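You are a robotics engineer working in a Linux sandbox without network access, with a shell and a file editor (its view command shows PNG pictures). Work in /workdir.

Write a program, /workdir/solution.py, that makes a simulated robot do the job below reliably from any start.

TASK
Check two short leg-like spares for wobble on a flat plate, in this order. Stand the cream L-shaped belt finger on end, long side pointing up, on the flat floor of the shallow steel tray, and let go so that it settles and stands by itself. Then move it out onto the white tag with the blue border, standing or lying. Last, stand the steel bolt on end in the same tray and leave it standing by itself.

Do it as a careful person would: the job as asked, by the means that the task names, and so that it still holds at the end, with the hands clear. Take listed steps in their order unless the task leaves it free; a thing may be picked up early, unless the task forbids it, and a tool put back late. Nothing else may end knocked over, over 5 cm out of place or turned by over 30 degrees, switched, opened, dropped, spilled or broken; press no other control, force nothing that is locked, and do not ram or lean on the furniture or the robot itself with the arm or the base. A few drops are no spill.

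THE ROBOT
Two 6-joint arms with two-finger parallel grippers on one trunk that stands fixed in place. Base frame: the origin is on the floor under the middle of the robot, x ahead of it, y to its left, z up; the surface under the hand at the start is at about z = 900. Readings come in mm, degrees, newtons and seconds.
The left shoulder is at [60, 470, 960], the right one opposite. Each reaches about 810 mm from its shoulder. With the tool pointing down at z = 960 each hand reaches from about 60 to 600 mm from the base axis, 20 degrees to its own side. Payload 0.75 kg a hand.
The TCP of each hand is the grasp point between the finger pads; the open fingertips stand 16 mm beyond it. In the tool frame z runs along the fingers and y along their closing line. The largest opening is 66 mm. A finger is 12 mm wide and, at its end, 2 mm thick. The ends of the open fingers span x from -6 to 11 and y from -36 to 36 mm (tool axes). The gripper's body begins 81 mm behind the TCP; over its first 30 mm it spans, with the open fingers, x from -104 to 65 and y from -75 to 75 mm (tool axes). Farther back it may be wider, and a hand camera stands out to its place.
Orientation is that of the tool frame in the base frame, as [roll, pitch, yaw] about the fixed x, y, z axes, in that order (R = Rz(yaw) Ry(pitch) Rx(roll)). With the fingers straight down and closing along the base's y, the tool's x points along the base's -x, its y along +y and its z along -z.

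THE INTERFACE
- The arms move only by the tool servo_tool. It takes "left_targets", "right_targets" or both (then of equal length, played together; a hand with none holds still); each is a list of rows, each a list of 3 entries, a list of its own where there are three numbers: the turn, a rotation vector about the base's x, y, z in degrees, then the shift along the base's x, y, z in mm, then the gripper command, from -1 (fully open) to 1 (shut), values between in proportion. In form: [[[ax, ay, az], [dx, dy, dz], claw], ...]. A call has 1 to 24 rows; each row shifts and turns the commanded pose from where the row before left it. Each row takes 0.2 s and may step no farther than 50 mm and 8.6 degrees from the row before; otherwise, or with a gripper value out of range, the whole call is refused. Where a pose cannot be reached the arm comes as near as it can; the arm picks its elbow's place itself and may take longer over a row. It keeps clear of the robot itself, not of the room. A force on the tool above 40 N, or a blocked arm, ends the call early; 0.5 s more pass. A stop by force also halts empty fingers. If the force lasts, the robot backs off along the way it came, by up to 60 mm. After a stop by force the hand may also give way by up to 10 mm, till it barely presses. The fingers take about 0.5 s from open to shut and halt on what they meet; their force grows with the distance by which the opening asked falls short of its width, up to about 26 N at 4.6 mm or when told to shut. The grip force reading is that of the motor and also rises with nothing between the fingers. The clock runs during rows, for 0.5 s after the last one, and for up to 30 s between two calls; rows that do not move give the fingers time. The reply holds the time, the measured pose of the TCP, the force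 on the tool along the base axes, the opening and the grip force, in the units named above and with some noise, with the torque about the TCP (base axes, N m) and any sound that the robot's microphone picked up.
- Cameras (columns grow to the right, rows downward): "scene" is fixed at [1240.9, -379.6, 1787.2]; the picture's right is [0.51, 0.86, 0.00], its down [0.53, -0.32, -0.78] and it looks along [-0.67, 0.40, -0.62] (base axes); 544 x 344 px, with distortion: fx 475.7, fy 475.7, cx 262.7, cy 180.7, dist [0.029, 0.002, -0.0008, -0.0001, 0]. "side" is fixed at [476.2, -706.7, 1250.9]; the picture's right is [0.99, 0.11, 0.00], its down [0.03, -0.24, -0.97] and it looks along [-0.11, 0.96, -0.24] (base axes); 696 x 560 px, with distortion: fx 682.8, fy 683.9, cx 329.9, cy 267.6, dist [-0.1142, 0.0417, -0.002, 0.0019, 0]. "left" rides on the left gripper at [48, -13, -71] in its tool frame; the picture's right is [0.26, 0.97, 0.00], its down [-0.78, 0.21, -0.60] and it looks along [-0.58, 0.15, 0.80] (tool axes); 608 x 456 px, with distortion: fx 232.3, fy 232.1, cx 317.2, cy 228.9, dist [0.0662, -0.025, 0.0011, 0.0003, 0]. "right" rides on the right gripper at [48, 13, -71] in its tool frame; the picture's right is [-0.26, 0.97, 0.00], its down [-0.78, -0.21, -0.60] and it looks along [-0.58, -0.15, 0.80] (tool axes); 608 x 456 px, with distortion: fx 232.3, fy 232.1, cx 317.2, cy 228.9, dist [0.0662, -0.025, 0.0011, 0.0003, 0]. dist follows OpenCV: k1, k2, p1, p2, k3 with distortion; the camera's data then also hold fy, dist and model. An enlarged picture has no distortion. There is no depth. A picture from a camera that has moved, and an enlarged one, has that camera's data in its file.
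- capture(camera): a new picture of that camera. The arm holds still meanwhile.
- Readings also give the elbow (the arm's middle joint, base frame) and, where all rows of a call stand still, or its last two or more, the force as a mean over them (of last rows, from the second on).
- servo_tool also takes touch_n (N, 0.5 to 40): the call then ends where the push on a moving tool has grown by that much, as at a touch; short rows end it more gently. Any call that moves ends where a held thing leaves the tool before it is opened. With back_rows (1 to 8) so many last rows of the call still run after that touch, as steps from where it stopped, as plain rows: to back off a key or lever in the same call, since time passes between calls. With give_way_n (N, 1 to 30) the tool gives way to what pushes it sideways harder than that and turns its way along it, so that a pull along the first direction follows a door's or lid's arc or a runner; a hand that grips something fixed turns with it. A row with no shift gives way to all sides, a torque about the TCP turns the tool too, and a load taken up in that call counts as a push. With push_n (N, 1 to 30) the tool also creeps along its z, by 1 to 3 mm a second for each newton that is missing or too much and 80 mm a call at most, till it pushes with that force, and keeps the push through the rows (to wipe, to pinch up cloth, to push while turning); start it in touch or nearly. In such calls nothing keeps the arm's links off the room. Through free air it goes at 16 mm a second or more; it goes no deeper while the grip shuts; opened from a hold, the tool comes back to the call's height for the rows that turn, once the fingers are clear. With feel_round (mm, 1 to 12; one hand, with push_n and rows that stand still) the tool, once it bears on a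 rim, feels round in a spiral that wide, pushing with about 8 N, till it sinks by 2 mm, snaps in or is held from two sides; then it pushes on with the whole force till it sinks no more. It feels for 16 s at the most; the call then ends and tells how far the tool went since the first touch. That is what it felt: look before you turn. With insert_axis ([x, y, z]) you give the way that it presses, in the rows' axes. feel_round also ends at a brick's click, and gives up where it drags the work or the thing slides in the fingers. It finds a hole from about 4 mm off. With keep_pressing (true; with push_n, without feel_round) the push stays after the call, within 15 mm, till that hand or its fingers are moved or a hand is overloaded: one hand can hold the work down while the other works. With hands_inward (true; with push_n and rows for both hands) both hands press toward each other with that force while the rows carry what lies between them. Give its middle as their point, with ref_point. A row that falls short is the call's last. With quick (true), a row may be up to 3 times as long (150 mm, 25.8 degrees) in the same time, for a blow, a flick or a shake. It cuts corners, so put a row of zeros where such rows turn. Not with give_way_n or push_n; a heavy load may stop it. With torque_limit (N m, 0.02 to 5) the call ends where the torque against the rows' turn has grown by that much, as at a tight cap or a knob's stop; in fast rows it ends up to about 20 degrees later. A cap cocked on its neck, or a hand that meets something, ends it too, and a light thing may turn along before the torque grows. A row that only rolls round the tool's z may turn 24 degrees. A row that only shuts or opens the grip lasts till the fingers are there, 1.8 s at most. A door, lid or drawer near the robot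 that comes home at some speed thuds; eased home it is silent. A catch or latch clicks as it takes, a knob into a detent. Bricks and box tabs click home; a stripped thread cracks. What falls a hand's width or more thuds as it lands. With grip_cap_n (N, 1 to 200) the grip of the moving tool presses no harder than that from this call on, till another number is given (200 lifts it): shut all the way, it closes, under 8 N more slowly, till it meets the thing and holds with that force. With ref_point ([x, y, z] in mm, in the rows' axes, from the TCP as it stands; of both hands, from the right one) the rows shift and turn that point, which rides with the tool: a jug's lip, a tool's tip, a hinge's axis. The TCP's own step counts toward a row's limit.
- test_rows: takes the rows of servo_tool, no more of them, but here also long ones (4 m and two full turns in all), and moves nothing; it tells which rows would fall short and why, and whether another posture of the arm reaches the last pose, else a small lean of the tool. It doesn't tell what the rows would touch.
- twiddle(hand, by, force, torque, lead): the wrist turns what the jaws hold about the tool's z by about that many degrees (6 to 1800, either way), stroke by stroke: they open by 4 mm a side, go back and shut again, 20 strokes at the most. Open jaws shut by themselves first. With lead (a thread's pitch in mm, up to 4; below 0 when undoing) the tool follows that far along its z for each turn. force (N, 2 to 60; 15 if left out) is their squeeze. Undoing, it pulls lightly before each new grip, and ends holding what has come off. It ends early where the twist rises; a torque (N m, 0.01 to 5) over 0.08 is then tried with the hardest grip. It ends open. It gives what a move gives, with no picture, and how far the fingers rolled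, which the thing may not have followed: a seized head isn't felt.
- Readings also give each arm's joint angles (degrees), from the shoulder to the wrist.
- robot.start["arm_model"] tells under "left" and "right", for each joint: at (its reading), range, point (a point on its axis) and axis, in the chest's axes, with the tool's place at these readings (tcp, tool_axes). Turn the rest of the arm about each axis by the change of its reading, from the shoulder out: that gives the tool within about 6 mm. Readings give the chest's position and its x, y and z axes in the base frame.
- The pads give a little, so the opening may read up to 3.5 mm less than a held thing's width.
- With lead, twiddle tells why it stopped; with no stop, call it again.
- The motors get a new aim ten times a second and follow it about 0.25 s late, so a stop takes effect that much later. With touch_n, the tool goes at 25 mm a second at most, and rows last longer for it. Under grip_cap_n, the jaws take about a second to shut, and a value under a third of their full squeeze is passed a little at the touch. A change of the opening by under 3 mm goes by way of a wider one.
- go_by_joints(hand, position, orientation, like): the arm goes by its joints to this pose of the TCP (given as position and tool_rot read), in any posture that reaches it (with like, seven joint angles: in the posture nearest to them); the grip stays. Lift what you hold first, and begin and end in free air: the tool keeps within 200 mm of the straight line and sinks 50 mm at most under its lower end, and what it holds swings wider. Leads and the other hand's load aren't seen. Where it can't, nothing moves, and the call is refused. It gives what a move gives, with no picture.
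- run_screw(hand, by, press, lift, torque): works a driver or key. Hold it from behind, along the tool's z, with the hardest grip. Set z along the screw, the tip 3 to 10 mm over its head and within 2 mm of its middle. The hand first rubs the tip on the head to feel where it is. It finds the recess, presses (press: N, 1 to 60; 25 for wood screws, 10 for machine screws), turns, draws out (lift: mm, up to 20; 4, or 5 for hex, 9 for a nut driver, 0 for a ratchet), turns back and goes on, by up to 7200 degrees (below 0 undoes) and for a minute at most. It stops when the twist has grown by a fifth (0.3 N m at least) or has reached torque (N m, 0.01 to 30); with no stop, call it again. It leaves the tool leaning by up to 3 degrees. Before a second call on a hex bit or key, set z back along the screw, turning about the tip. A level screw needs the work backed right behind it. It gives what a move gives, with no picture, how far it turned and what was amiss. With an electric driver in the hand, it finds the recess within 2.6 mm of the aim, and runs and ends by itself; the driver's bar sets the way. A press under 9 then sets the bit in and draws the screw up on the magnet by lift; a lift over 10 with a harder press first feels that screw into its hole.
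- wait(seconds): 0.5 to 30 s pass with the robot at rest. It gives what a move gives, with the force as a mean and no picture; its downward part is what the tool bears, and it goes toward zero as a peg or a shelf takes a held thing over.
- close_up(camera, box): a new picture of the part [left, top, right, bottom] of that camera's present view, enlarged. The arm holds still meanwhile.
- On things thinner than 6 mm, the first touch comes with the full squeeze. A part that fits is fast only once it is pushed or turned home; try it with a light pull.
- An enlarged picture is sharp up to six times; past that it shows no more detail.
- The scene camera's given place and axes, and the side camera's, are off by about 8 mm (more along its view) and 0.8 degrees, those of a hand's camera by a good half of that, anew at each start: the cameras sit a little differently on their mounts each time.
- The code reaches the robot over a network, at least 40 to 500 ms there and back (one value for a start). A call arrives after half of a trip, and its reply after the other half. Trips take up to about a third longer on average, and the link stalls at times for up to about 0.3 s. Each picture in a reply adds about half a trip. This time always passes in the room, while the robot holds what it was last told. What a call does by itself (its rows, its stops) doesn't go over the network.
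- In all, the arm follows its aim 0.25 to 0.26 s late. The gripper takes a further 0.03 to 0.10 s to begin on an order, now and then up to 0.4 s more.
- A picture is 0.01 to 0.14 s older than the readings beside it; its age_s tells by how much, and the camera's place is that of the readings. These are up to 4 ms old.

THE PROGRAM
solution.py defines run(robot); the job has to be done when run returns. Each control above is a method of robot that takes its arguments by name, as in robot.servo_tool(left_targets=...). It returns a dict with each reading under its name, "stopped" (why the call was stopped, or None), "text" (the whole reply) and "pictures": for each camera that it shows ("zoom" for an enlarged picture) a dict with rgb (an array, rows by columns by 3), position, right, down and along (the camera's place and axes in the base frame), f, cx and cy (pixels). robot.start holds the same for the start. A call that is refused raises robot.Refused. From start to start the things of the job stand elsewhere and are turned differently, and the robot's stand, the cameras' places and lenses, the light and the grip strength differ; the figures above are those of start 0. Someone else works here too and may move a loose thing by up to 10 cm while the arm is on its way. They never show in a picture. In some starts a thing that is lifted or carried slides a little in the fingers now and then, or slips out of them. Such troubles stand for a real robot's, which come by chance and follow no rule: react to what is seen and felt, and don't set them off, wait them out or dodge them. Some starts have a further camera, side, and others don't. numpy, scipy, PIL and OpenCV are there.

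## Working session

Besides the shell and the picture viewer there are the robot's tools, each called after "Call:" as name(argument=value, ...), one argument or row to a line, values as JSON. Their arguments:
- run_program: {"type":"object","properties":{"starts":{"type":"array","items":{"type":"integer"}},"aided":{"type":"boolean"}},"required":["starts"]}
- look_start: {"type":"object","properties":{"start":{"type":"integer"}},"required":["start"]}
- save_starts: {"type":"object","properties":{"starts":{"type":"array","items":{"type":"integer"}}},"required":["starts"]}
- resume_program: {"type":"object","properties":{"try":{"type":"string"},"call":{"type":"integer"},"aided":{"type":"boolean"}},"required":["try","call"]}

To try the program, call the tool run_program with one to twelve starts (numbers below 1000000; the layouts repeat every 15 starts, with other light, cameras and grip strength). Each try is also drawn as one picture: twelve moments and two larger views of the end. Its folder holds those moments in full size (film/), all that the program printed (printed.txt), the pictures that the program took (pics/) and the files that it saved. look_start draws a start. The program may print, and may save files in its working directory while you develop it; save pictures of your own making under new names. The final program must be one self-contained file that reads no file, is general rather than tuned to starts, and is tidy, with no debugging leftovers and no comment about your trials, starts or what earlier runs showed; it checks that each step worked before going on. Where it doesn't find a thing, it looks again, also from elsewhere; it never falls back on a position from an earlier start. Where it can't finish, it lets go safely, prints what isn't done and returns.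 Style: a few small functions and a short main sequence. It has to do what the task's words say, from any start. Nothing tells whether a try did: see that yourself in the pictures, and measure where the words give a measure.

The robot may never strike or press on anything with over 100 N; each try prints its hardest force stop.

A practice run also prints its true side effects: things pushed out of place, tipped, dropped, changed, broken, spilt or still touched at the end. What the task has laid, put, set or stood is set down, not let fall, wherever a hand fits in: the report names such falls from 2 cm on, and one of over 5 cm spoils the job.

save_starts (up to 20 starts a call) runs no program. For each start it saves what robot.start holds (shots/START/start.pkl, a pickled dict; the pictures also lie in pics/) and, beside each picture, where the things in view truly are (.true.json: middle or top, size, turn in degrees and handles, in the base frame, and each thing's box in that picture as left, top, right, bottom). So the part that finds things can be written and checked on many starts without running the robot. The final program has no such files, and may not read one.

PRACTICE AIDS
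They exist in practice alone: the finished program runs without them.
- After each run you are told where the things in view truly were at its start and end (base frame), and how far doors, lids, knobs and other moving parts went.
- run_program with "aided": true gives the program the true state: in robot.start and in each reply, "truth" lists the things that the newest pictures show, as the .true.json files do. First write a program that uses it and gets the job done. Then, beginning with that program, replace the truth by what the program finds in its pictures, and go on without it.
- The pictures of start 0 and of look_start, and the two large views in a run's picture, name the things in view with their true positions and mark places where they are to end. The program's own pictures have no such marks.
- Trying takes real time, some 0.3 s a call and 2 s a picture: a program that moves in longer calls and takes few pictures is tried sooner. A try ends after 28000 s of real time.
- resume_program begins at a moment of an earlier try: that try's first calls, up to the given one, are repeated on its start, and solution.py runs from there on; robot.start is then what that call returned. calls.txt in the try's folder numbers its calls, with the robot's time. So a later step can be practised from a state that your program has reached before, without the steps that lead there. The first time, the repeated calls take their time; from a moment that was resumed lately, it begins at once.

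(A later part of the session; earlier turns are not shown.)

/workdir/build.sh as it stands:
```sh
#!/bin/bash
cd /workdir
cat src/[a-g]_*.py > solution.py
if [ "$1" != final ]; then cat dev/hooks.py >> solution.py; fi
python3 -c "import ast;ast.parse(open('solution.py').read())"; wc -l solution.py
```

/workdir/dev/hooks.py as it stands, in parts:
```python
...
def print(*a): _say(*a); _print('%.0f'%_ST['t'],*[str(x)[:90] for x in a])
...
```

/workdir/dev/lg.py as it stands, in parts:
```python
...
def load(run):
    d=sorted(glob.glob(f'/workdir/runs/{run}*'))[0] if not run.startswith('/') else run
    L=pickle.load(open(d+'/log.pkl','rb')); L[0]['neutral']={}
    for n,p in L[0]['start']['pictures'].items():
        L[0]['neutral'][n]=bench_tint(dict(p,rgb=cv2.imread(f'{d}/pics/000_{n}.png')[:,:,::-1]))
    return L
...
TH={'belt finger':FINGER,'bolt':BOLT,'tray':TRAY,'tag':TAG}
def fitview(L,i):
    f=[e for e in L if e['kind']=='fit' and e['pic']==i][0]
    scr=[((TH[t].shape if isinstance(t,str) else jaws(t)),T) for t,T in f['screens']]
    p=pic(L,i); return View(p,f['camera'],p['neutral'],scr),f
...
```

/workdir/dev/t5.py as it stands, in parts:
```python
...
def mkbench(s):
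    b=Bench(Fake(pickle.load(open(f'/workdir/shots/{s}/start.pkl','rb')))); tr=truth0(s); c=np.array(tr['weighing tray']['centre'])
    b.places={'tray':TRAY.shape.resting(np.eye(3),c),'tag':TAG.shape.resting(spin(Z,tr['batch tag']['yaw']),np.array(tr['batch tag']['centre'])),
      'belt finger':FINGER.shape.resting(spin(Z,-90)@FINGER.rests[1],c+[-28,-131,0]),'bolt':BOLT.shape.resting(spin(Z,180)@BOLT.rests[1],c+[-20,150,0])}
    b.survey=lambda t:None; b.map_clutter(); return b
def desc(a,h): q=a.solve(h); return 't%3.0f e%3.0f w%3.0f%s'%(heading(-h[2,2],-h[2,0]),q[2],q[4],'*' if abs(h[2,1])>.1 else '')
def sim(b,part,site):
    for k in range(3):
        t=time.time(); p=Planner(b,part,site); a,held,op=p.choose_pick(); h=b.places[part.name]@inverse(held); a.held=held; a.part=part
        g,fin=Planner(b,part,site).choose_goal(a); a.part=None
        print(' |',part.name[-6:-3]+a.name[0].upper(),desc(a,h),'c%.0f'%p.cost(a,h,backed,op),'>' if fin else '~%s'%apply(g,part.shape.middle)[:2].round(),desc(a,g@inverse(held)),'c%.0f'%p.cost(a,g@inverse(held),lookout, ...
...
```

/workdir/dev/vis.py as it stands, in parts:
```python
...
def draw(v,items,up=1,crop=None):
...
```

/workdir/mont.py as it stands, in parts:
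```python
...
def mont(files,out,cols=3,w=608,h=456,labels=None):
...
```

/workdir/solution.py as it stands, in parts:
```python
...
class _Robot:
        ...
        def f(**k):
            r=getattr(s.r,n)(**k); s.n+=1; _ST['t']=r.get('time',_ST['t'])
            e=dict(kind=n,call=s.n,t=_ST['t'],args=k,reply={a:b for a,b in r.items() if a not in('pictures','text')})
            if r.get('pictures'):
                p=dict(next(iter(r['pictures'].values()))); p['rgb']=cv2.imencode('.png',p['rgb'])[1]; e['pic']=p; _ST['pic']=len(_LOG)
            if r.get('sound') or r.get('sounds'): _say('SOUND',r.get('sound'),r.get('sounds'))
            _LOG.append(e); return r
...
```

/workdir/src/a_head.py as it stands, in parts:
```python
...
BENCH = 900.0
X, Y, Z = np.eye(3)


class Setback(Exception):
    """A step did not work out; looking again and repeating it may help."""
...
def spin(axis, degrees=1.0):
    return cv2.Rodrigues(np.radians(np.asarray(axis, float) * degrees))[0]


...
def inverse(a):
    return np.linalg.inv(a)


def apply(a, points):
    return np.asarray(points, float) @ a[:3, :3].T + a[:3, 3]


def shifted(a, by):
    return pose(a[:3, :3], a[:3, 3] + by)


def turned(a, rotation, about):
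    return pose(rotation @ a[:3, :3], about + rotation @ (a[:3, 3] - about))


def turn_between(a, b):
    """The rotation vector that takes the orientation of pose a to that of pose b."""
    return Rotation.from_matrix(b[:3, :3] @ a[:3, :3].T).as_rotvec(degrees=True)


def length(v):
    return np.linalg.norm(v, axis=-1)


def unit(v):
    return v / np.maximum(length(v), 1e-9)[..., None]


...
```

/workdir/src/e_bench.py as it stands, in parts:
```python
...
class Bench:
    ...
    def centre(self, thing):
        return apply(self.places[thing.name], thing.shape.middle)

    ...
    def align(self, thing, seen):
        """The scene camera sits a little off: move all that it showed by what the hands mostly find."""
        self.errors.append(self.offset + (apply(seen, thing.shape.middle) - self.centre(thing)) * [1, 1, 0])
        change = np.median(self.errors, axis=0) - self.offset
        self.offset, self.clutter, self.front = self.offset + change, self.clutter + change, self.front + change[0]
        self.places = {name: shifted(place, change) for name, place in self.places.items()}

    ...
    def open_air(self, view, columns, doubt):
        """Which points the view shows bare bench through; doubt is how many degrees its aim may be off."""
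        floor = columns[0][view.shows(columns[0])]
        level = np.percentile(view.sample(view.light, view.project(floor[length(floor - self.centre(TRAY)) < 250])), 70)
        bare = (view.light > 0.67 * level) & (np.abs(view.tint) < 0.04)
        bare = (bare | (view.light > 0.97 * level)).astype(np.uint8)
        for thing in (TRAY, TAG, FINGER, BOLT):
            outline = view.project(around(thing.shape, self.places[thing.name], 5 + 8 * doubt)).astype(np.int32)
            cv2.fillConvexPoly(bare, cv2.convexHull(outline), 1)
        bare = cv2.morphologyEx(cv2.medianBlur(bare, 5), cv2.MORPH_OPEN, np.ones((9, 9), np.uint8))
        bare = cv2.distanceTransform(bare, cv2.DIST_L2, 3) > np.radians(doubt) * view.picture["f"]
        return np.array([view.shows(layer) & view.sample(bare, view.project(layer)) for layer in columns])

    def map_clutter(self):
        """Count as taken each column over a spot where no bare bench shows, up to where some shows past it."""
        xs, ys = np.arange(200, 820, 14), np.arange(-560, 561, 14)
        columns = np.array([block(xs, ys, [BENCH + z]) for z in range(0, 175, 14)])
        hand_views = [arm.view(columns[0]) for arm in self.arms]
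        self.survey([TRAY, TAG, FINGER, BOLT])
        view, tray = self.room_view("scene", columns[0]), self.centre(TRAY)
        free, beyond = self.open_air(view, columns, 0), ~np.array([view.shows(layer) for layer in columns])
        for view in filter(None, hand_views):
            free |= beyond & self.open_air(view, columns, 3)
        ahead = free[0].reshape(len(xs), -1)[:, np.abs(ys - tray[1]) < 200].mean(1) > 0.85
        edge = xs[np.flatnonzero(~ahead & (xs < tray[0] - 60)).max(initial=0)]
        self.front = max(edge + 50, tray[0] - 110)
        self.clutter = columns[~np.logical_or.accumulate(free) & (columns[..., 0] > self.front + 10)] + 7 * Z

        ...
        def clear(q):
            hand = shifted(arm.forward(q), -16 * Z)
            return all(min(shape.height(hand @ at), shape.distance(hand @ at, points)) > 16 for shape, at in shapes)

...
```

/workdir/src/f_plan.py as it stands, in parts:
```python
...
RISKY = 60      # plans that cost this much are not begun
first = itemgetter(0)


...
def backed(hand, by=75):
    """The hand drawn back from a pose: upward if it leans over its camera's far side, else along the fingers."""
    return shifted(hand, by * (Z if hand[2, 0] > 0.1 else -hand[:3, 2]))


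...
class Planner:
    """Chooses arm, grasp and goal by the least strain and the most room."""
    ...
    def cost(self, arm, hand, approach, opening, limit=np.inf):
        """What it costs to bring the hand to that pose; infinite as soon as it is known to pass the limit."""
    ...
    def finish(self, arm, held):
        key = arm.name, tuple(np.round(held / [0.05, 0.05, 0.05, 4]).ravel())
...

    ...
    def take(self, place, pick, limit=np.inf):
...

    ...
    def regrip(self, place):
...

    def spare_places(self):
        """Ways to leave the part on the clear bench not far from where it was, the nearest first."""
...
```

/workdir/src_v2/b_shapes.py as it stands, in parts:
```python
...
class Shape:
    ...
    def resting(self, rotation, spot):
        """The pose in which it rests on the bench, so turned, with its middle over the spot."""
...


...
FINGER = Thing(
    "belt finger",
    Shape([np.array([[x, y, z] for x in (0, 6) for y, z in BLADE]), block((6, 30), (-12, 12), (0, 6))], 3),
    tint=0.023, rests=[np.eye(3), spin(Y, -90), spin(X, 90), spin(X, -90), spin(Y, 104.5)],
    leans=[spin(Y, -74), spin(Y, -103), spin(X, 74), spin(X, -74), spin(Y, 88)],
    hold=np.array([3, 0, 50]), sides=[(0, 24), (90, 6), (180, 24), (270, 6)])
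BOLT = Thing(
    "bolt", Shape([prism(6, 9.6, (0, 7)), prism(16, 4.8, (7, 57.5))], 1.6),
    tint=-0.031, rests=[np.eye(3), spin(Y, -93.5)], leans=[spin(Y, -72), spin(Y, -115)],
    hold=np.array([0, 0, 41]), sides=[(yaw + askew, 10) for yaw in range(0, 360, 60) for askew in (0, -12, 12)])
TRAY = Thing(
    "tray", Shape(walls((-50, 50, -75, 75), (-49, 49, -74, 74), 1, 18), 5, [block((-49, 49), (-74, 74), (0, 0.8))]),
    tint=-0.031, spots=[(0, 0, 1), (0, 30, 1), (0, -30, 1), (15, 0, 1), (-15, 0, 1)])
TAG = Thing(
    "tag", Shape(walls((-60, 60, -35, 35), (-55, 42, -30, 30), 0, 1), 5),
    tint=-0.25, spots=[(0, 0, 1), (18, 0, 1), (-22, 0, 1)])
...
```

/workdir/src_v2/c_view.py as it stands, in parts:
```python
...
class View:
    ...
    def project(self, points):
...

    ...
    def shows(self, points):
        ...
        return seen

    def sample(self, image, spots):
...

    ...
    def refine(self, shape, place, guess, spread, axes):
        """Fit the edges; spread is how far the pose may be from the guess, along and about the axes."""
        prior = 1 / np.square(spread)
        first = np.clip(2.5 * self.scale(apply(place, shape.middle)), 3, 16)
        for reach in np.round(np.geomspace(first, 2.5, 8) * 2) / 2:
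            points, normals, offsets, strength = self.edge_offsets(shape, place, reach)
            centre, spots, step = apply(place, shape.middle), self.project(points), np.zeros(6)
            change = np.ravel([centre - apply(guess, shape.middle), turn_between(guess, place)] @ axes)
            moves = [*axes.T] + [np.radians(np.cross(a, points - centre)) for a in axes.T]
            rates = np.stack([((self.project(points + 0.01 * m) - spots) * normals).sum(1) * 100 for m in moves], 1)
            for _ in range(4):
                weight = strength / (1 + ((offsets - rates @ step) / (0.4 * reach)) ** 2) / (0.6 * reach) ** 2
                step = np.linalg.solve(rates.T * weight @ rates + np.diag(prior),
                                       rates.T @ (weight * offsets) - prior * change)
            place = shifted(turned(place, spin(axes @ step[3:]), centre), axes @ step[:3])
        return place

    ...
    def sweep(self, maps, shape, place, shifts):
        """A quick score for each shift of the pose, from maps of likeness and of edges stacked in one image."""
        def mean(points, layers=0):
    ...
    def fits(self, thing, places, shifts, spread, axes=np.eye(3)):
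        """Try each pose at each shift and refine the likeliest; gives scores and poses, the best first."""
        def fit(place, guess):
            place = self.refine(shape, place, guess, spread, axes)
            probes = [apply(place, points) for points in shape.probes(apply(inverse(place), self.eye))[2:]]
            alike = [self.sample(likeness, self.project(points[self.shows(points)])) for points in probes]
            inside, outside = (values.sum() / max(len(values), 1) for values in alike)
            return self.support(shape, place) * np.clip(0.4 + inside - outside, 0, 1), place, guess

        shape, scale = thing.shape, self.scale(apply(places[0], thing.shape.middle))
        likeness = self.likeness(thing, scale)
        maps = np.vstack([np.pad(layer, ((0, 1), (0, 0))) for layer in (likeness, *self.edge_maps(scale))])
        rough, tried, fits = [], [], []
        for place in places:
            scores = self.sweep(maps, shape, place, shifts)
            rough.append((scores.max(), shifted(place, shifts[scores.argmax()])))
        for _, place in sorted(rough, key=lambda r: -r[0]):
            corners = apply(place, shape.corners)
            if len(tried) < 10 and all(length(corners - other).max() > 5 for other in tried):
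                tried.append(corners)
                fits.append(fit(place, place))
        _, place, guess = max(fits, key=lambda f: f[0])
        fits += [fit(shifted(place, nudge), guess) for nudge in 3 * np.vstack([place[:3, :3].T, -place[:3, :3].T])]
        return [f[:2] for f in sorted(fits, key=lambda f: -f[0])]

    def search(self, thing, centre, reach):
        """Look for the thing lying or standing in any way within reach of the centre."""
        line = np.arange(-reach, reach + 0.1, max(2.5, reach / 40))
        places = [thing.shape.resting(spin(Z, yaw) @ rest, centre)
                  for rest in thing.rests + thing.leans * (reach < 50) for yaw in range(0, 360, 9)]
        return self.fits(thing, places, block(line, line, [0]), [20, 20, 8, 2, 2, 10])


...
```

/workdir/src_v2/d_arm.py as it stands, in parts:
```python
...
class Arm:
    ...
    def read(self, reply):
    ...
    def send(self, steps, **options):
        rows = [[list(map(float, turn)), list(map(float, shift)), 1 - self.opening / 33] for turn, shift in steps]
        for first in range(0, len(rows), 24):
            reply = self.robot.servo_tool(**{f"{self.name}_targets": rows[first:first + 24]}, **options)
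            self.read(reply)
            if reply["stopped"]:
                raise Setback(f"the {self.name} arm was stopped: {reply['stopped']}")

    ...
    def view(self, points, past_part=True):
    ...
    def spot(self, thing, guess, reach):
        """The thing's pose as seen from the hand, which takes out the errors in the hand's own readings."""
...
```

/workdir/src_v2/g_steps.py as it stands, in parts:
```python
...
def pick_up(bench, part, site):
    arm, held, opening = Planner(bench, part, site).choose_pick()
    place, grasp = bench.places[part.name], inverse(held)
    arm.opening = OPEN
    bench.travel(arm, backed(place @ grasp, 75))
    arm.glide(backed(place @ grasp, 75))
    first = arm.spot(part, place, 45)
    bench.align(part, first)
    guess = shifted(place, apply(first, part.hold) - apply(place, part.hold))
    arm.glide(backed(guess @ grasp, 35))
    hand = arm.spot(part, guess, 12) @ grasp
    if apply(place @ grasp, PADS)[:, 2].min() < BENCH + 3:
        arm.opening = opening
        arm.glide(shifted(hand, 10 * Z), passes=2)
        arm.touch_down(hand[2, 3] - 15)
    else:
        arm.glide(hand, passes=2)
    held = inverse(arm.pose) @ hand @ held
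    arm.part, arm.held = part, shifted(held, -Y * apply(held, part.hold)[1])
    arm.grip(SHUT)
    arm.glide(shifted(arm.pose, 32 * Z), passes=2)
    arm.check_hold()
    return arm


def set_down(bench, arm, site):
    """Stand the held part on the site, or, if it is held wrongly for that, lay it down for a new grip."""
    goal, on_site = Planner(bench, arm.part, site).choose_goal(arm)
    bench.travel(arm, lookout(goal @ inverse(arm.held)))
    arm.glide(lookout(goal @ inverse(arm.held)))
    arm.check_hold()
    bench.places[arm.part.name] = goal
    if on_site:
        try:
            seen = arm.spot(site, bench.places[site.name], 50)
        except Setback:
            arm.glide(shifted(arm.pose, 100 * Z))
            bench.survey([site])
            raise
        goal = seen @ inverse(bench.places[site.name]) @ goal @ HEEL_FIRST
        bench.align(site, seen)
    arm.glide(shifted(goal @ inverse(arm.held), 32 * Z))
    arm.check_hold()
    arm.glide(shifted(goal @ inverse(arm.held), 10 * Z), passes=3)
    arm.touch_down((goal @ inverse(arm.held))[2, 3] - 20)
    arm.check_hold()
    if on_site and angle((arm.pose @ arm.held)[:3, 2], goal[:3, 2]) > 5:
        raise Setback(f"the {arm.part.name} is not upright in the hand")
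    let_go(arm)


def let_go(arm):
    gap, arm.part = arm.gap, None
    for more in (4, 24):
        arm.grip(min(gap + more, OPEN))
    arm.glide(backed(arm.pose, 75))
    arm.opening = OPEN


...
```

View /workdir/m.png

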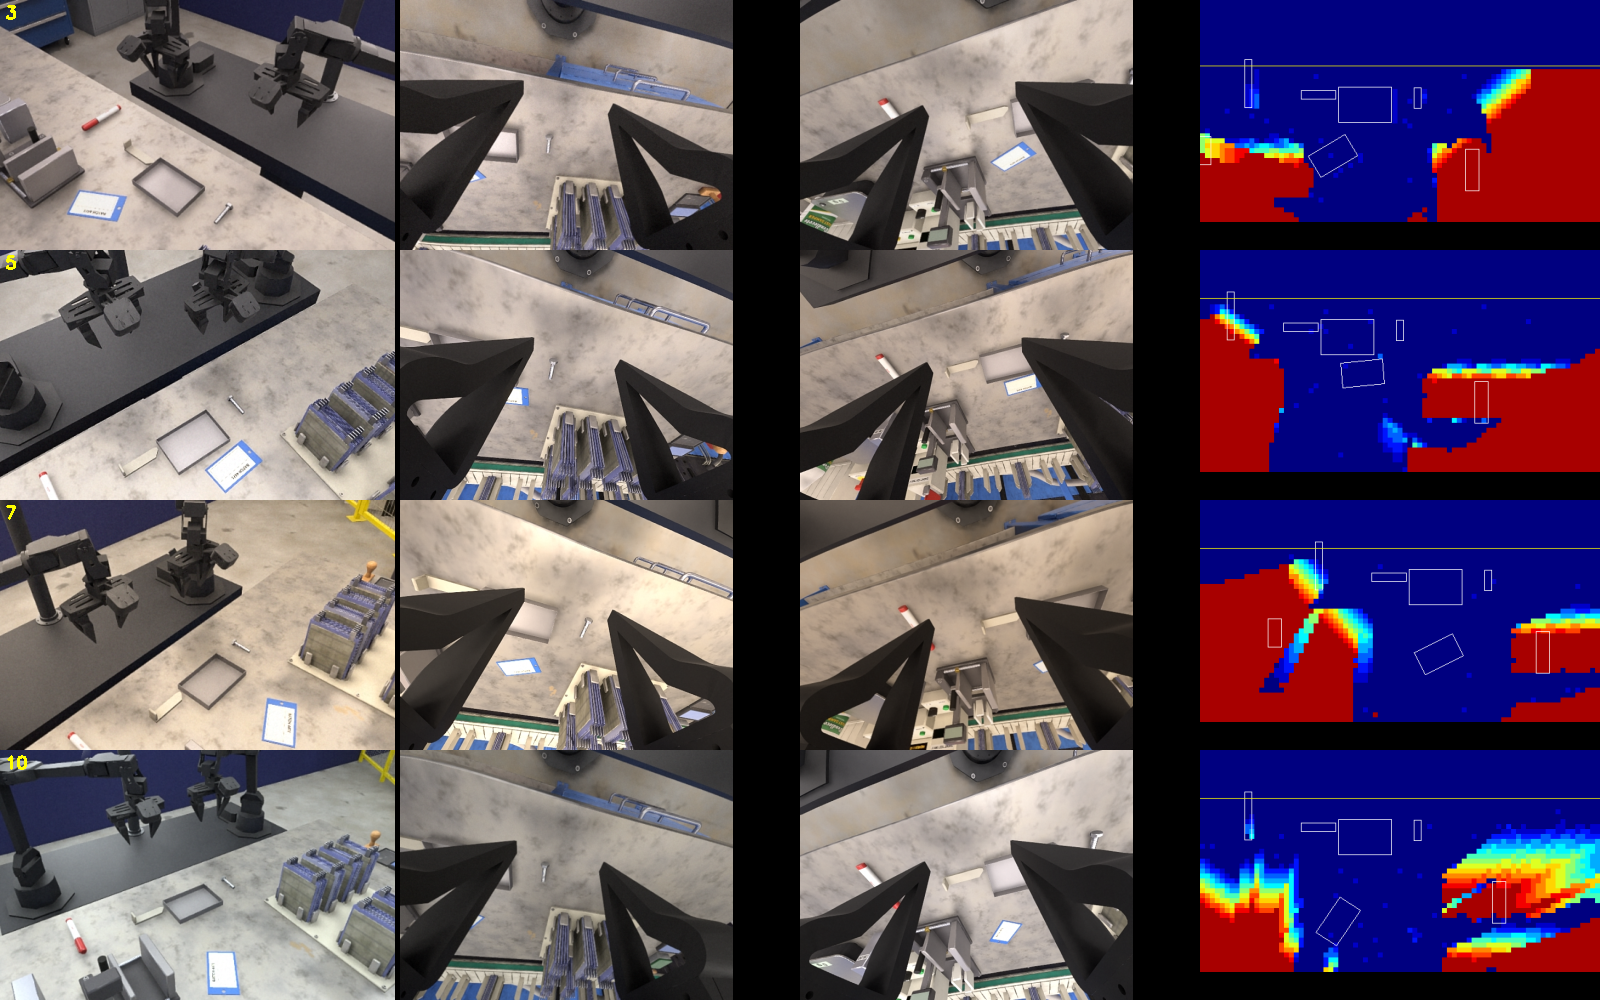

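```bash
cd /workdir; python3 - <<'EOF'
s=open('src/e_bench.py').read()
s=s.replace('''        bare = cv2.distanceTransform(bare, cv2.DIST_L2, 3) > np.radians(doubt) * view.picture["f"]
        return np.array([view.shows(layer) & view.sample(bare, view.project(layer)) for layer in columns])
''','''        depth = cv2.distanceTransform(bare, cv2.DIST_L2, 3) - 0.5 - np.radians(doubt) * view.picture["f"]
        return np.array([view.shows(layer) & (view.sample(depth, view.project(layer)) > 0) for layer in columns])
''')
open('src/e_bench.py','w').write(s)
EOF
cd dev; (timeout 560 python3 t5.py 3 4 5 6 7 18 > /tmp/a.txt 2>&1 &  timeout 560 python3 t5.py 8 15 16 17 19 9 > /tmp/b.txt 2>&1; wait); cat /tmp/a.txt /tmp/b.txt
```

```text
 3 380.0 | finR t-24 e 66 w 93 c6 > t 66 e 95 w 50 c0 1s | finR t 54 e 88 w 47 c0 > t 54 e 67 w 45 c1 2sTraceback (most recent call last):
  File "/workdir/dev/t5.py", line 32, in <module>
    for part,site in ((FINGER,TRAY),(FINGER,TAG),(BOLT,TRAY)): sim(b,part,site)
                                                               ~~~^^^^^^^^^^^^^
  File "/workdir/dev/t5.py", line 25, in sim
    t=time.time(); p=Planner(b,part,site); a,held,op=p.choose_pick(); h=b.places[part.name]@inverse(held); a.held=held; a.part=part
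                                                     ~~~~~~~~~~~~~^^
  File "<string>", line 814, in choose_pick
Setback: there is no safe way to take the bolt

 8 380.0 | finR t-24 e 77 w 87 c1 > t 66 e106 w 46 c1 1s | finR t 54 e 99 w 41 c0 > t 54 e 64 w 28 c1 2s | bL t 42 e 57 w 61 c5 ~[440.   0.] t 42 e 73 w 49 c1 11s | bR t-28 e 76 w 45* c2 > t 66 e102 w 55 c2 3s
15 330.0 | finL t 36 e 71 w 50 c7 > t-54 e 81 w 72 c0 1s | finL t 54 e 81 w 70 c2 > t 54 e 63 w 37 c2 2s | bL t 12 e102 w 56 c0 ~[420. 250.] t 12 e 91 w 76 c0 7s | bL t-33 e111 w 56 c0 > t 60 e101 w 52 c0 3s
16 418 | finL t 36 e 71 w 50 c7 > t-54 e 81 w 72 c0 1s | finL t 54 e 81 w 70 c2 > t 54 e 75 w 47 c1 2s | bL t 12 e102 w 56 c0 ~[450. 250.] t 12 e 82 w 81 c0 6s | bL t-33 e112 w 47 c0 > t 60 e101 w 52 c0 2s
17 330.0 | finR t-24 e 80 w 89 c0 > t 66 e102 w 54 c1 1s | finR t 60 e 99 w 51 c1 > t 60 e 69 w 25 c1 1s | bL t 27 e 72 w 62 c0 ~[390. 140.] t 27 e 82 w 77 c2 9s | bL t-33 e 80 w 81 c0 > t 60 e 70 w 35 c1 2s
19 330.0 | finL t 36 e 71 w 50 c7 > t-54 e 81 w 72 c0 1s | finL t 54 e106 w 31 c2 > t 54 e 57 w 56 c7 2s | bL t 12 e102 w 56 c0 ~[420. 250.] t 12 e 91 w 76 c0 5s | bL t-33 e111 w 56 c0 > t 60 e101 w 52 c0 2s
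 9 404 | finL t 36 e 71 w 50 c7 > t-54 e 81 w 72 c0 1s | finL t 48 e 79 w 69 c1 > t 48 e 78 w 30 c0 1s | bL t  3 e 90 w 73 c1 ~[450. 250.] t  3 e 94 w 65 c0 5s | bL t-33 e118 w 35 c0 > t 60 e101 w 52 c0 2s
```

```bash
cd /workdir; cat > dev/t12.py <<'EOF'
import sys; sys.path.insert(0,'/workdir/dev')
from t5 import *
if __name__=='__main__':
    b=mkbench(int(sys.argv[1])); b.places['belt finger']=FINGER.shape.resting(np.eye(3),b.centre(TAG))
    p=Planner(b,BOLT,TRAY); place=b.places['bolt']; print(b.centre(BOLT),b.front)
    picks=sorted([(h+p.take(place,k),k) for h,k in p.picks(place)],key=first)[:6]
    for c,(a,h,op) in picks: print('%.1f'%c,a.name,desc(a,place@inverse(h)),'finish %.1f'%p.finish(a,h)[0])
    t=time.time()
    for x in range(380,510,30):
        row=[]
        for y in range(20,330,30):
            best=(np.inf,0,0,'')
            for yaw in range(0,360,15):
                pl=BOLT.shape.resting(spin(Z,yaw)@BOLT.rests[1],np.array([x,y,900.]))
                c=min((c+p.cost(a,pl@inverse(h),lookout,40),desc(a,place@inverse(h))[:4]) for c,(a,h,op) in picks[:4])
                if c[0]<best[0]: best=min(best,(c[0]+p.regrip(pl),c[0],p.regrip(pl),'%s/%3d'%(c[1],yaw)))
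            row.append('%2.0f+%2.0f %8s'%best[1:])
        print(x,'|'.join(row))
    print(time.time()-t, sorted({tuple(apply(pl,BOLT.shape.middle)[:2].round().astype(int).tolist()) for e,pl in p.spare_places()}))
EOF
python3 dev/t12.py 3
```

```text
[470.  50. 907.] 380.0
16.7 left t 42 e 74 w 53 finish inf
21.8 left t 27 e 61 w 64 finish inf
32.5 left t-27 e 61 w 64 finish inf
40.9 left t 26 e 45 w 80* finish inf
43.0 left t 26 e 73 w 49* finish inf
49.3 left t-26 e 73 w 49* finish inf
380 17+ 4 t 42/ 90|17+ 2 t 42/ 75|19+ 3 t 42/ 45|20+ 5 t 42/ 45|22+ 3 t 27/ 45|23+ 3 t 27/ 45|33+12 t 27/120|32+13 t 27/300|17+60 t 42/195|19+60 t 42/210|37+60 t 42/210
410 18+ 5 t 42/ 75|17+ 9 t 42/ 75|26+ 7 t 42/ 45|23+ 8 t 27/ 45|23+ 4 t 27/ 45|46+ 3 t 27/ 45|17+60 t 42/180|17+60 t 42/210|20+60 t 42/225|70+60 t 42/210|157+60 t 42/210
440 18+ 8 t 42/ 75|17+13 t 42/ 75|39+14 t 27/ 45|31+ 9 t 27/ 45|42+ 9 t 27/ 60|17+60 t 42/180|17+60 t 42/210|33+60 t 42/225|80+60 t 42/225|133+60 t 42/225|369+60 t 42/225
470 17+18 t 42/ 90|18+32 t 42/ 90|50+24 t 26/ 45|45+22 t 26/ 60|17+60 t 42/180|17+60 t 42/195|22+60 t 42/240|45+60 t 42/240|153+60 t 42/240|396+60 t 42/240|433+60 t 42/180
500 22+37 t 42/ 90|17+60 t 42/150|17+60 t 42/165|17+60 t 42/165|18+60 t 42/195|20+60 t 42/210|36+60 t 42/240|157+60 t 42/240|303+60 t 42/255|479+60 t 42/180|480+60 t 42/180
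22.421723127365112 [(440, 140), (440, 170), (470, 140), (500, 140), (500, 170), (530, 50), (530, 80), (530, 110), (530, 140), (530, 170), (560, 50), (560, 80), (590, -130), (590, -100), (590, -70), (590, -40), (590, -10), (590, 20), (590, 50), (620, -100), (620, -70), (620, -40), (620, -10), (620, 20), (650, -70), (650, -40), (650, -10), (650, 20)]
```

```bash
cd /workdir; python3 - <<'EOF'
s=open('dev/t5.py').read()
s=s.replace("b.map_clutter(); return b","""b.map_clutter()
    for t in (TRAY,TAG,FINGER,BOLT):
        L=apply(inverse(b.places[t.name]),b.clutter); lo,hi=t.shape.corners.min(0)-35,t.shape.corners.max(0)+35
        b.clutter=b.clutter[~(np.all((L>lo)&(L<hi),1)&(b.clutter[:,2]<945))]
    b.front=c[0]-110
    return b""")
open('dev/t5.py','w').write(s)
EOF
cd dev; (timeout 560 python3 t5.py 3 4 5 6 7 18 > /tmp/a.txt 2>&1 &  timeout 560 python3 t12.py 3 > /tmp/b.txt 2>&1; wait); cat /tmp/a.txt; echo; cut -c1-170 /tmp/b.txt
```

```text
 3 380.0 | finR t-24 e 66 w 93 c6 > t 66 e 95 w 50 c0 1s | finR t 54 e 88 w 47 c0 > t 54 e 67 w 45 c1 2s | bL t 42 e 74 w 53 c1 ~[440.  50.] t 42 e 73 w 62 c1 14s | bR t-28 e 64 w 47* c8 > t 66 e 90 w 59 c1 5s
 4 330.0 | finL t 36 e 71 w 50 c7 > t-54 e 81 w 72 c0 1s | finL t 48 e 79 w 69 c1 > t 48 e 64 w 33 c2 1s | bL t-12 e102 w 56 c1 ~[420. 250.] t-12 e 88 w 81 c0 9s | bL t-33 e127 w 26 c1 > t 60 e101 w 52 c0 3s
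 5 330.0 | finR t-24 e 90 w 84 c0 > t 66 e113 w 51 c1 1s | finR t 36 e 96 w 49 c0 > t 36 e 72 w 41 c0 2s | bL t 42 e 68 w 60 c1 ~[390.   0.] t 42 e 85 w 42 c1 11s | bR t-28 e 78 w 53 c2 > t 66 e107 w 62 c1 3s
 6 330.0 | finR t-24 e 90 w 84 c0 > t 66 e113 w 51 c1 1s | finR t 48 e103 w 44 c0 > t 48 e 71 w 33 c0 2s | bL t 27 e 55 w 70 c8 ~[390.   0.] t 27 e 64 w 65 c2 14s | bR t-27 e 83 w 45 c2 > t 66 e107 w 62 c1 3s
 7 330.0 | finL t 36 e 71 w 50 c7 > t-54 e 81 w 72 c0 1s | finL t 48 e 79 w 69 c1 > t 48 e 69 w 27 c0 2s | bL t 12 e102 w 56 c0 ~[420. 250.] t 12 e 91 w 76 c0 9s | bL t-33 e111 w 56 c0 > t 60 e101 w 52 c0 2s
18 380.0 | finR t-24 e 66 w 93 c6 > t 66 e 95 w 50 c0 1s | finR t 48 e 84 w 48 c0 > t 48 e 72 w 31 c0 1s | bL t 26 e 73 w 49* c0 ~[440. 200.] t 26 e 77 w 85* c1 17s | bL t-33 e103 w 55 c0 > t 60 e 69 w 28 c1 3s
[470.  50. 907.] 380.0
0.5 left t 42 e 74 w 53 finish inf
3.1 left t 27 e 61 w 64 finish inf
4.3 left t 26 e 73 w 49* finish inf
5.9 left t-26 e 73 w 49* finish inf
9.6 left t 11 e 58 w 66* finish inf
10.6 left t-27 e 61 w 64 finish inf
380  1+ 2 t 42/ 75| 1+ 2 t 42/ 75| 2+ 3 t 42/ 45| 3+ 5 t 27/ 45| 3+ 3 t 27/ 45| 4+ 3 t 27/ 45| 7+11 t-26/300| 7+13 t-26/300| 1+60 t 42/195| 2+60 t 42/210|21+60 t 42/210
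410  1+ 5 t 42/ 75| 1+ 9 t 42/ 75| 8+ 7 t 27/ 45| 5+ 8 t 27/ 45| 4+ 4 t 27/ 45|28+ 3 t 27/ 45|11+44 t-26/300| 1+60 t 42/210| 4+60 t 42/225|54+60 t 42/210|141+60 t 42/210
440  2+ 8 t 42/ 75| 1+13 t 42/ 75| 3+28 t 27/ 75|13+ 9 t 27/ 45|23+ 9 t 27/ 60| 1+60 t 42/180| 1+60 t 42/210|17+60 t 42/225|64+60 t 42/225|117+60 t 42/225|353+60 t 42/225
470  1+18 t 42/ 90| 2+32 t 42/ 90| 1+60 t 42/165| 1+60 t 42/165| 1+60 t 42/180| 1+60 t 42/195| 6+60 t 42/240|28+60 t 42/240|137+60 t 42/240|379+60 t 42/240|417+60 t 42/18
500  6+37 t 42/ 90| 1+60 t 42/150| 1+60 t 42/165| 1+60 t 42/165| 1+60 t 42/195| 1+60 t 42/210|20+60 t 42/240|141+60 t 42/240|287+60 t 42/255|463+60 t 42/180|464+60 t 42/1
23.08830165863037 [(440, 50), (440, 80), (440, 110), (440, 140), (440, 170), (470, 50), (470, 80), (470, 110), (470, 140), (500, 50), (500, 80), (500, 110), (500, 140), (
```

```bash
cd /workdir; sed -i 's/tray\[0\] - 110)/tray[0] - 125)/' src/e_bench.py; sed -i 's/c\[0\]-110/c[0]-125/' dev/t5.py; cat > dev/t14.py <<'EOF'
# robustness of the hand's spot() to the guess
import sys; sys.path.insert(0,'/workdir/dev')
from lg import *
exec(open('/workdir/src/d_arm.py').read())
from multiprocessing import Pool
cv2.setNumThreads(1)
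class FA(Arm):
    def __init__(s,v): s.v=v
    def view(s,*a,**k): return s.v
def job(a):
    run,i=a; L=LOGS[run]; v,f=fitview(L,i); th=TH[f['thing']]; reach=int(round(f['reach'])); rng=np.random.default_rng(i); res=[]
    g0=f.get('guess',f['places'][len(f['places'])//2]); t=time.time()
    of=v.fits
    def fits(*a,**k):
        r=of(*a,**k); res.append(r[0]); return r
    v.fits=fits; out=[]
    for k in range(N):
        g=shifted(turned(g0,spin(Z,rng.uniform(-4,4)),apply(g0,th.shape.middle)),rng.uniform(-1,1,3)*[1,1,.4]*reach/4) if k else g0
        res.clear()
        try: FA(v).spot(th,g,reach)
        except Setback: pass
        out.append(max(res,key=lambda r:r[0]))
    best=max(out,key=lambda r:r[0]); key=th.hold if len(th.hold) else th.shape.middle
    err=[length(apply(T,key)-apply(best[1],key)) for s,T in out]
    return run,i,th.name,reach,[s for s,T in out],err,(time.time()-t)/N
N=6
LOGS={r.split('/')[-1]:load(r) for a in sys.argv[1:] for r in sorted(glob.glob('/workdir/runs/'+a))}
jobs=[(r,e['pic']) for r,L in LOGS.items() for e in L if e['kind']=='fit' and e['thing'] in TH and round(e['reach']) in (45,50,12) and L[e['pic']]['args']['camera'] in('left','right')]
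R=Pool(2).map(job,jobs); bad=0; tot=0; st={}
for run,i,n,reach,sc,err,dt in R:
    if max(sc)<0.3: continue
    b=sum(e>5 or s<0.36 for s,e in zip(sc,err)); st.setdefault((n,reach),[]).append((b/N,np.median(sc),min(sc),dt))
    if b: print(run,i,n,reach,' '.join('%.2f/%.0f'%x for x in zip(sc,err)))
for k,v in st.items(): v=np.array(v); print(k,len(v),'bad %.2f median %.2f min %.2f  %.2fs'%(v[:,0].mean(),v[:,1].mean(),v[:,2].min(),v[:,3].mean()))
EOF
OMP_NUM_THREADS=1 python3 dev/t14.py '012*' '011*' 2>&1 | tail -40
```

```text
012_start0 205 tray 50 0.76/0 0.75/0 0.64/6 0.76/0 0.76/0 0.76/0
012_start2 128 bolt 45 0.65/2 0.65/2 0.69/0 0.69/0 0.04/148 0.11/8
012_start3 76 tray 50 0.32/13 0.72/0 0.72/0 0.73/0 0.73/0 0.31/30
012_start3 88 tray 50 0.73/0 0.73/0 0.25/46 0.73/0 0.34/16 0.73/0
012_start3 158 bolt 45 0.34/28 0.46/11 0.57/0 0.34/36 0.45/6 0.57/0
012_start3 172 bolt 45 0.49/12 0.49/12 0.58/0 0.58/0 0.49/12 0.49/12
012_start3 236 bolt 45 0.55/0 0.55/0 0.55/0 0.49/9 0.49/9 0.48/14
012_start8 126 bolt 45 0.52/7 0.52/2 0.50/3 0.53/0 0.49/3 0.50/2
012_start8 226 tray 50 0.61/0 0.61/1 0.46/5 0.61/1 0.60/1 0.46/5
011_start0 54 belt finger 45 0.23/19 0.26/21 0.47/0 0.17/39 0.26/23 0.18/27
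011_start0 84 tray 50 0.77/0 0.52/12 0.77/0 0.77/0 0.77/0 0.77/0
011_start0 188 bolt 45 0.70/0 0.70/0 0.56/47 0.70/0 0.70/0 0.70/0
011_start2 63 tray 50 0.67/0 0.67/0 0.33/7 0.67/0 0.24/36 0.66/0
011_start2 102 tag 50 0.66/18 0.66/18 0.81/0 0.66/18 0.81/0 0.81/0
('belt finger', 45) 14 bad 0.06 median 0.59 min 0.17  0.55s
('belt finger', 12) 12 bad 0.00 median 0.68 min 0.62  0.56s
('tray', 50) 11 bad 0.15 median 0.68 min 0.24  0.83s
('tag', 50) 7 bad 0.07 median 0.75 min 0.66  0.56s
('bolt', 45) 14 bad 0.18 median 0.59 min 0.04  0.52s
('bolt', 12) 12 bad 0.00 median 0.63 min 0.47  0.66s
```

```bash
cd /workdir; python3 - <<'EOF'
s=open('src/c_view.py').read()
a=s.index("        rough, tried, fits = [], [], []"); b=s.index("    def search(self")
s=s[:a]+'''        rough, tried, fits = [], [], []
        for place in places:
            scores = self.sweep(maps, shape, place, shifts)
            for _ in range(4):
                rough.append((scores.max(), shifted(place, shifts[scores.argmax()])))
                scores[length(shifts - shifts[scores.argmax()]) < 7] = 0
        for _, place in sorted(rough, key=first, reverse=True):
            corners = apply(place, shape.corners)
            if len(tried) < 16 and all(length(corners - other).max() > 4 + shape.radius / 12 for other in tried):
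                tried.append(corners)
                fits.append(fit(place, place))
        for _ in range(2):
            _, place, guess = max(fits, key=first)
            nudges = np.vstack([3 * place[:3, :3].T, np.outer([5, 12], unit(apply(place, shape.middle) - self.eye))])
            fits += [fit(shifted(place, nudge), guess) for nudge in np.vstack([nudges, -nudges])]
        return [f[:2] for f in sorted(fits, key=first, reverse=True)]

'''+s[b:]
open('src/c_view.py','w').write(s)
s=open('src/f_plan.py').read().replace("first = itemgetter(0)\n",""); open('src/f_plan.py','w').write(s)
s=open('src/a_head.py').read().replace("X, Y, Z = np.eye(3)\n","X, Y, Z = np.eye(3)\nfirst = itemgetter(0)\n"); open('src/a_head.py','w').write(s)
s=open('src/c_view.py').read().replace("first = np.clip(2.5","widest = np.clip(2.5").replace("np.geomspace(first,","np.geomspace(widest,"); open('src/c_view.py','w').write(s)
s=open('src/d_arm.py').read().replace("for first in range(0, len(rows), 24)","for begin in range(0, len(rows), 24)").replace("rows[first:first + 24]","rows[begin:begin + 24]").replace("key=lambda f: f[0]","key=first"); open('src/d_arm.py','w').write(s)
s=open('src/g_steps.py').read().replace("first = arm.spot","seen = arm.spot").replace("align(part, first)","align(part, seen)").replace("apply(first, part.hold)","apply(seen, part.hold)"); open('src/g_steps.py','w').write(s)
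EOF
OMP_NUM_THREADS=1 python3 dev/t14.py '012*' '011*' 2>&1 | tail -40
```

```text
012_start2 128 bolt 45 0.69/0 0.69/0 0.69/0 0.69/0 0.10/15 0.18/26
012_start3 158 bolt 45 0.57/0 0.57/0 0.57/0 0.46/10 0.57/0 0.57/0
012_start3 172 bolt 45 0.49/12 0.49/12 0.58/0 0.58/0 0.49/12 0.58/0
012_start3 236 bolt 45 0.55/0 0.55/0 0.55/0 0.49/9 0.49/9 0.55/0
011_start0 54 belt finger 45 0.44/5 0.38/18 0.47/0 0.26/23 0.47/0 0.22/21
('belt finger', 45) 14 bad 0.04 median 0.62 min 0.22  1.31s
('belt finger', 12) 12 bad 0.00 median 0.68 min 0.62  1.47s
('tray', 50) 11 bad 0.00 median 0.68 min 0.53  2.02s
('tag', 50) 7 bad 0.00 median 0.76 min 0.67  1.41s
('bolt', 45) 14 bad 0.10 median 0.61 min 0.10  1.31s
('bolt', 12) 12 bad 0.00 median 0.63 min 0.47  1.64s
```

```bash
cd /workdir; python3 - <<'EOF'
import sys; sys.path.insert(0,'/workdir/dev')
from lg import *
ims=[];lab=[]
for run,i in (('012_start2',128),('011_start0',54),('012_start3',236)):
    L=load(run); v,f=fitview(L,i); sh=TH[f['thing']].shape; g=f['places'][len(f['places'])//2]
    print(run,i,apply(f['fits'][0][1],sh.middle)-apply(g,sh.middle),turn_between(g,f['fits'][0][1]))
    ims.append(draw(v,[(sh,f['fits'][0][1]),(sh,g)],1.5)); lab.append('%s %d %.2f'%(run,i,f['fits'][0][0]))
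mont(ims,'/workdir/m.png',3,544,400,lab)
EOF
```

```text
012_start2 128 [-34.29  54.63  -2.  ] [0.87 2.23 6.75]
011_start0 54 [-54.83   4.3  -12.42] [ 1.65  4.56 -3.66]
012_start3 236 [ -2.41 -14.68  11.18] [-2.74 -2.71 -1.31]
```

View /workdir/m.png

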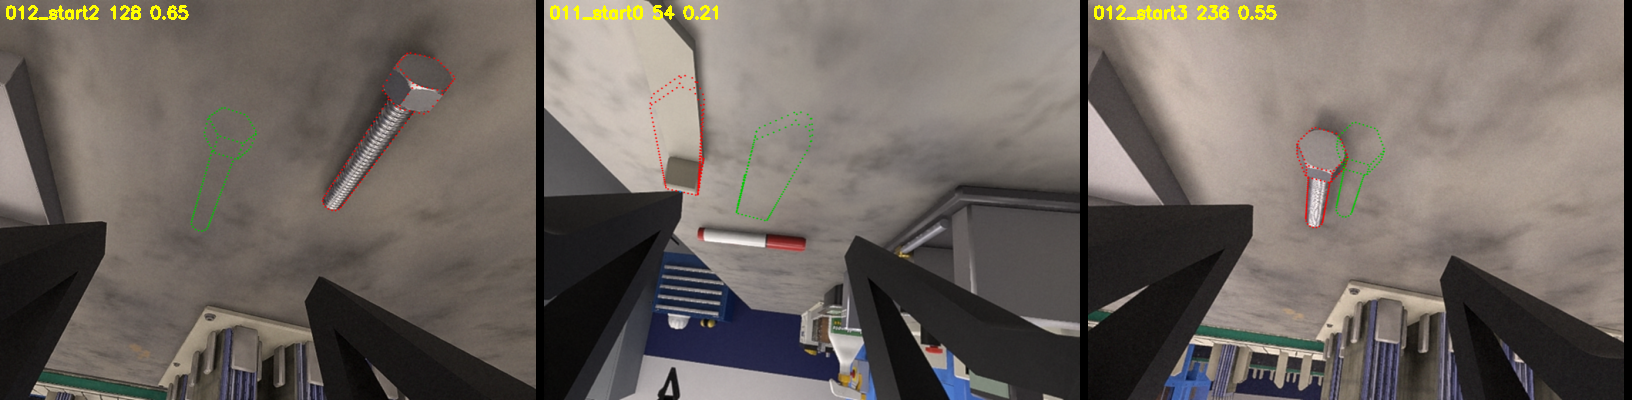

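```bash
cd /workdir; python3 - <<'EOF'
s=open('src/g_steps.py').read()
s=s.replace('''    bench.align(part, seen)
    guess = shifted(place, apply(seen, part.hold) - apply(place, part.hold))
''','''    bench.align(part, seen)
    guess = shifted(place, apply(seen, part.hold) - apply(place, part.hold))
    if length((guess - place)[:2, 3]) > 40:
        raise Setback(f"the {part.name} has moved")
''').replace("backed(place @ grasp, 75)","backed(place @ grasp)").replace("backed(arm.pose, 75)","backed(arm.pose)")
open('src/g_steps.py','w').write(s)
EOF
./build.sh
```

```text
995 solution.py
```

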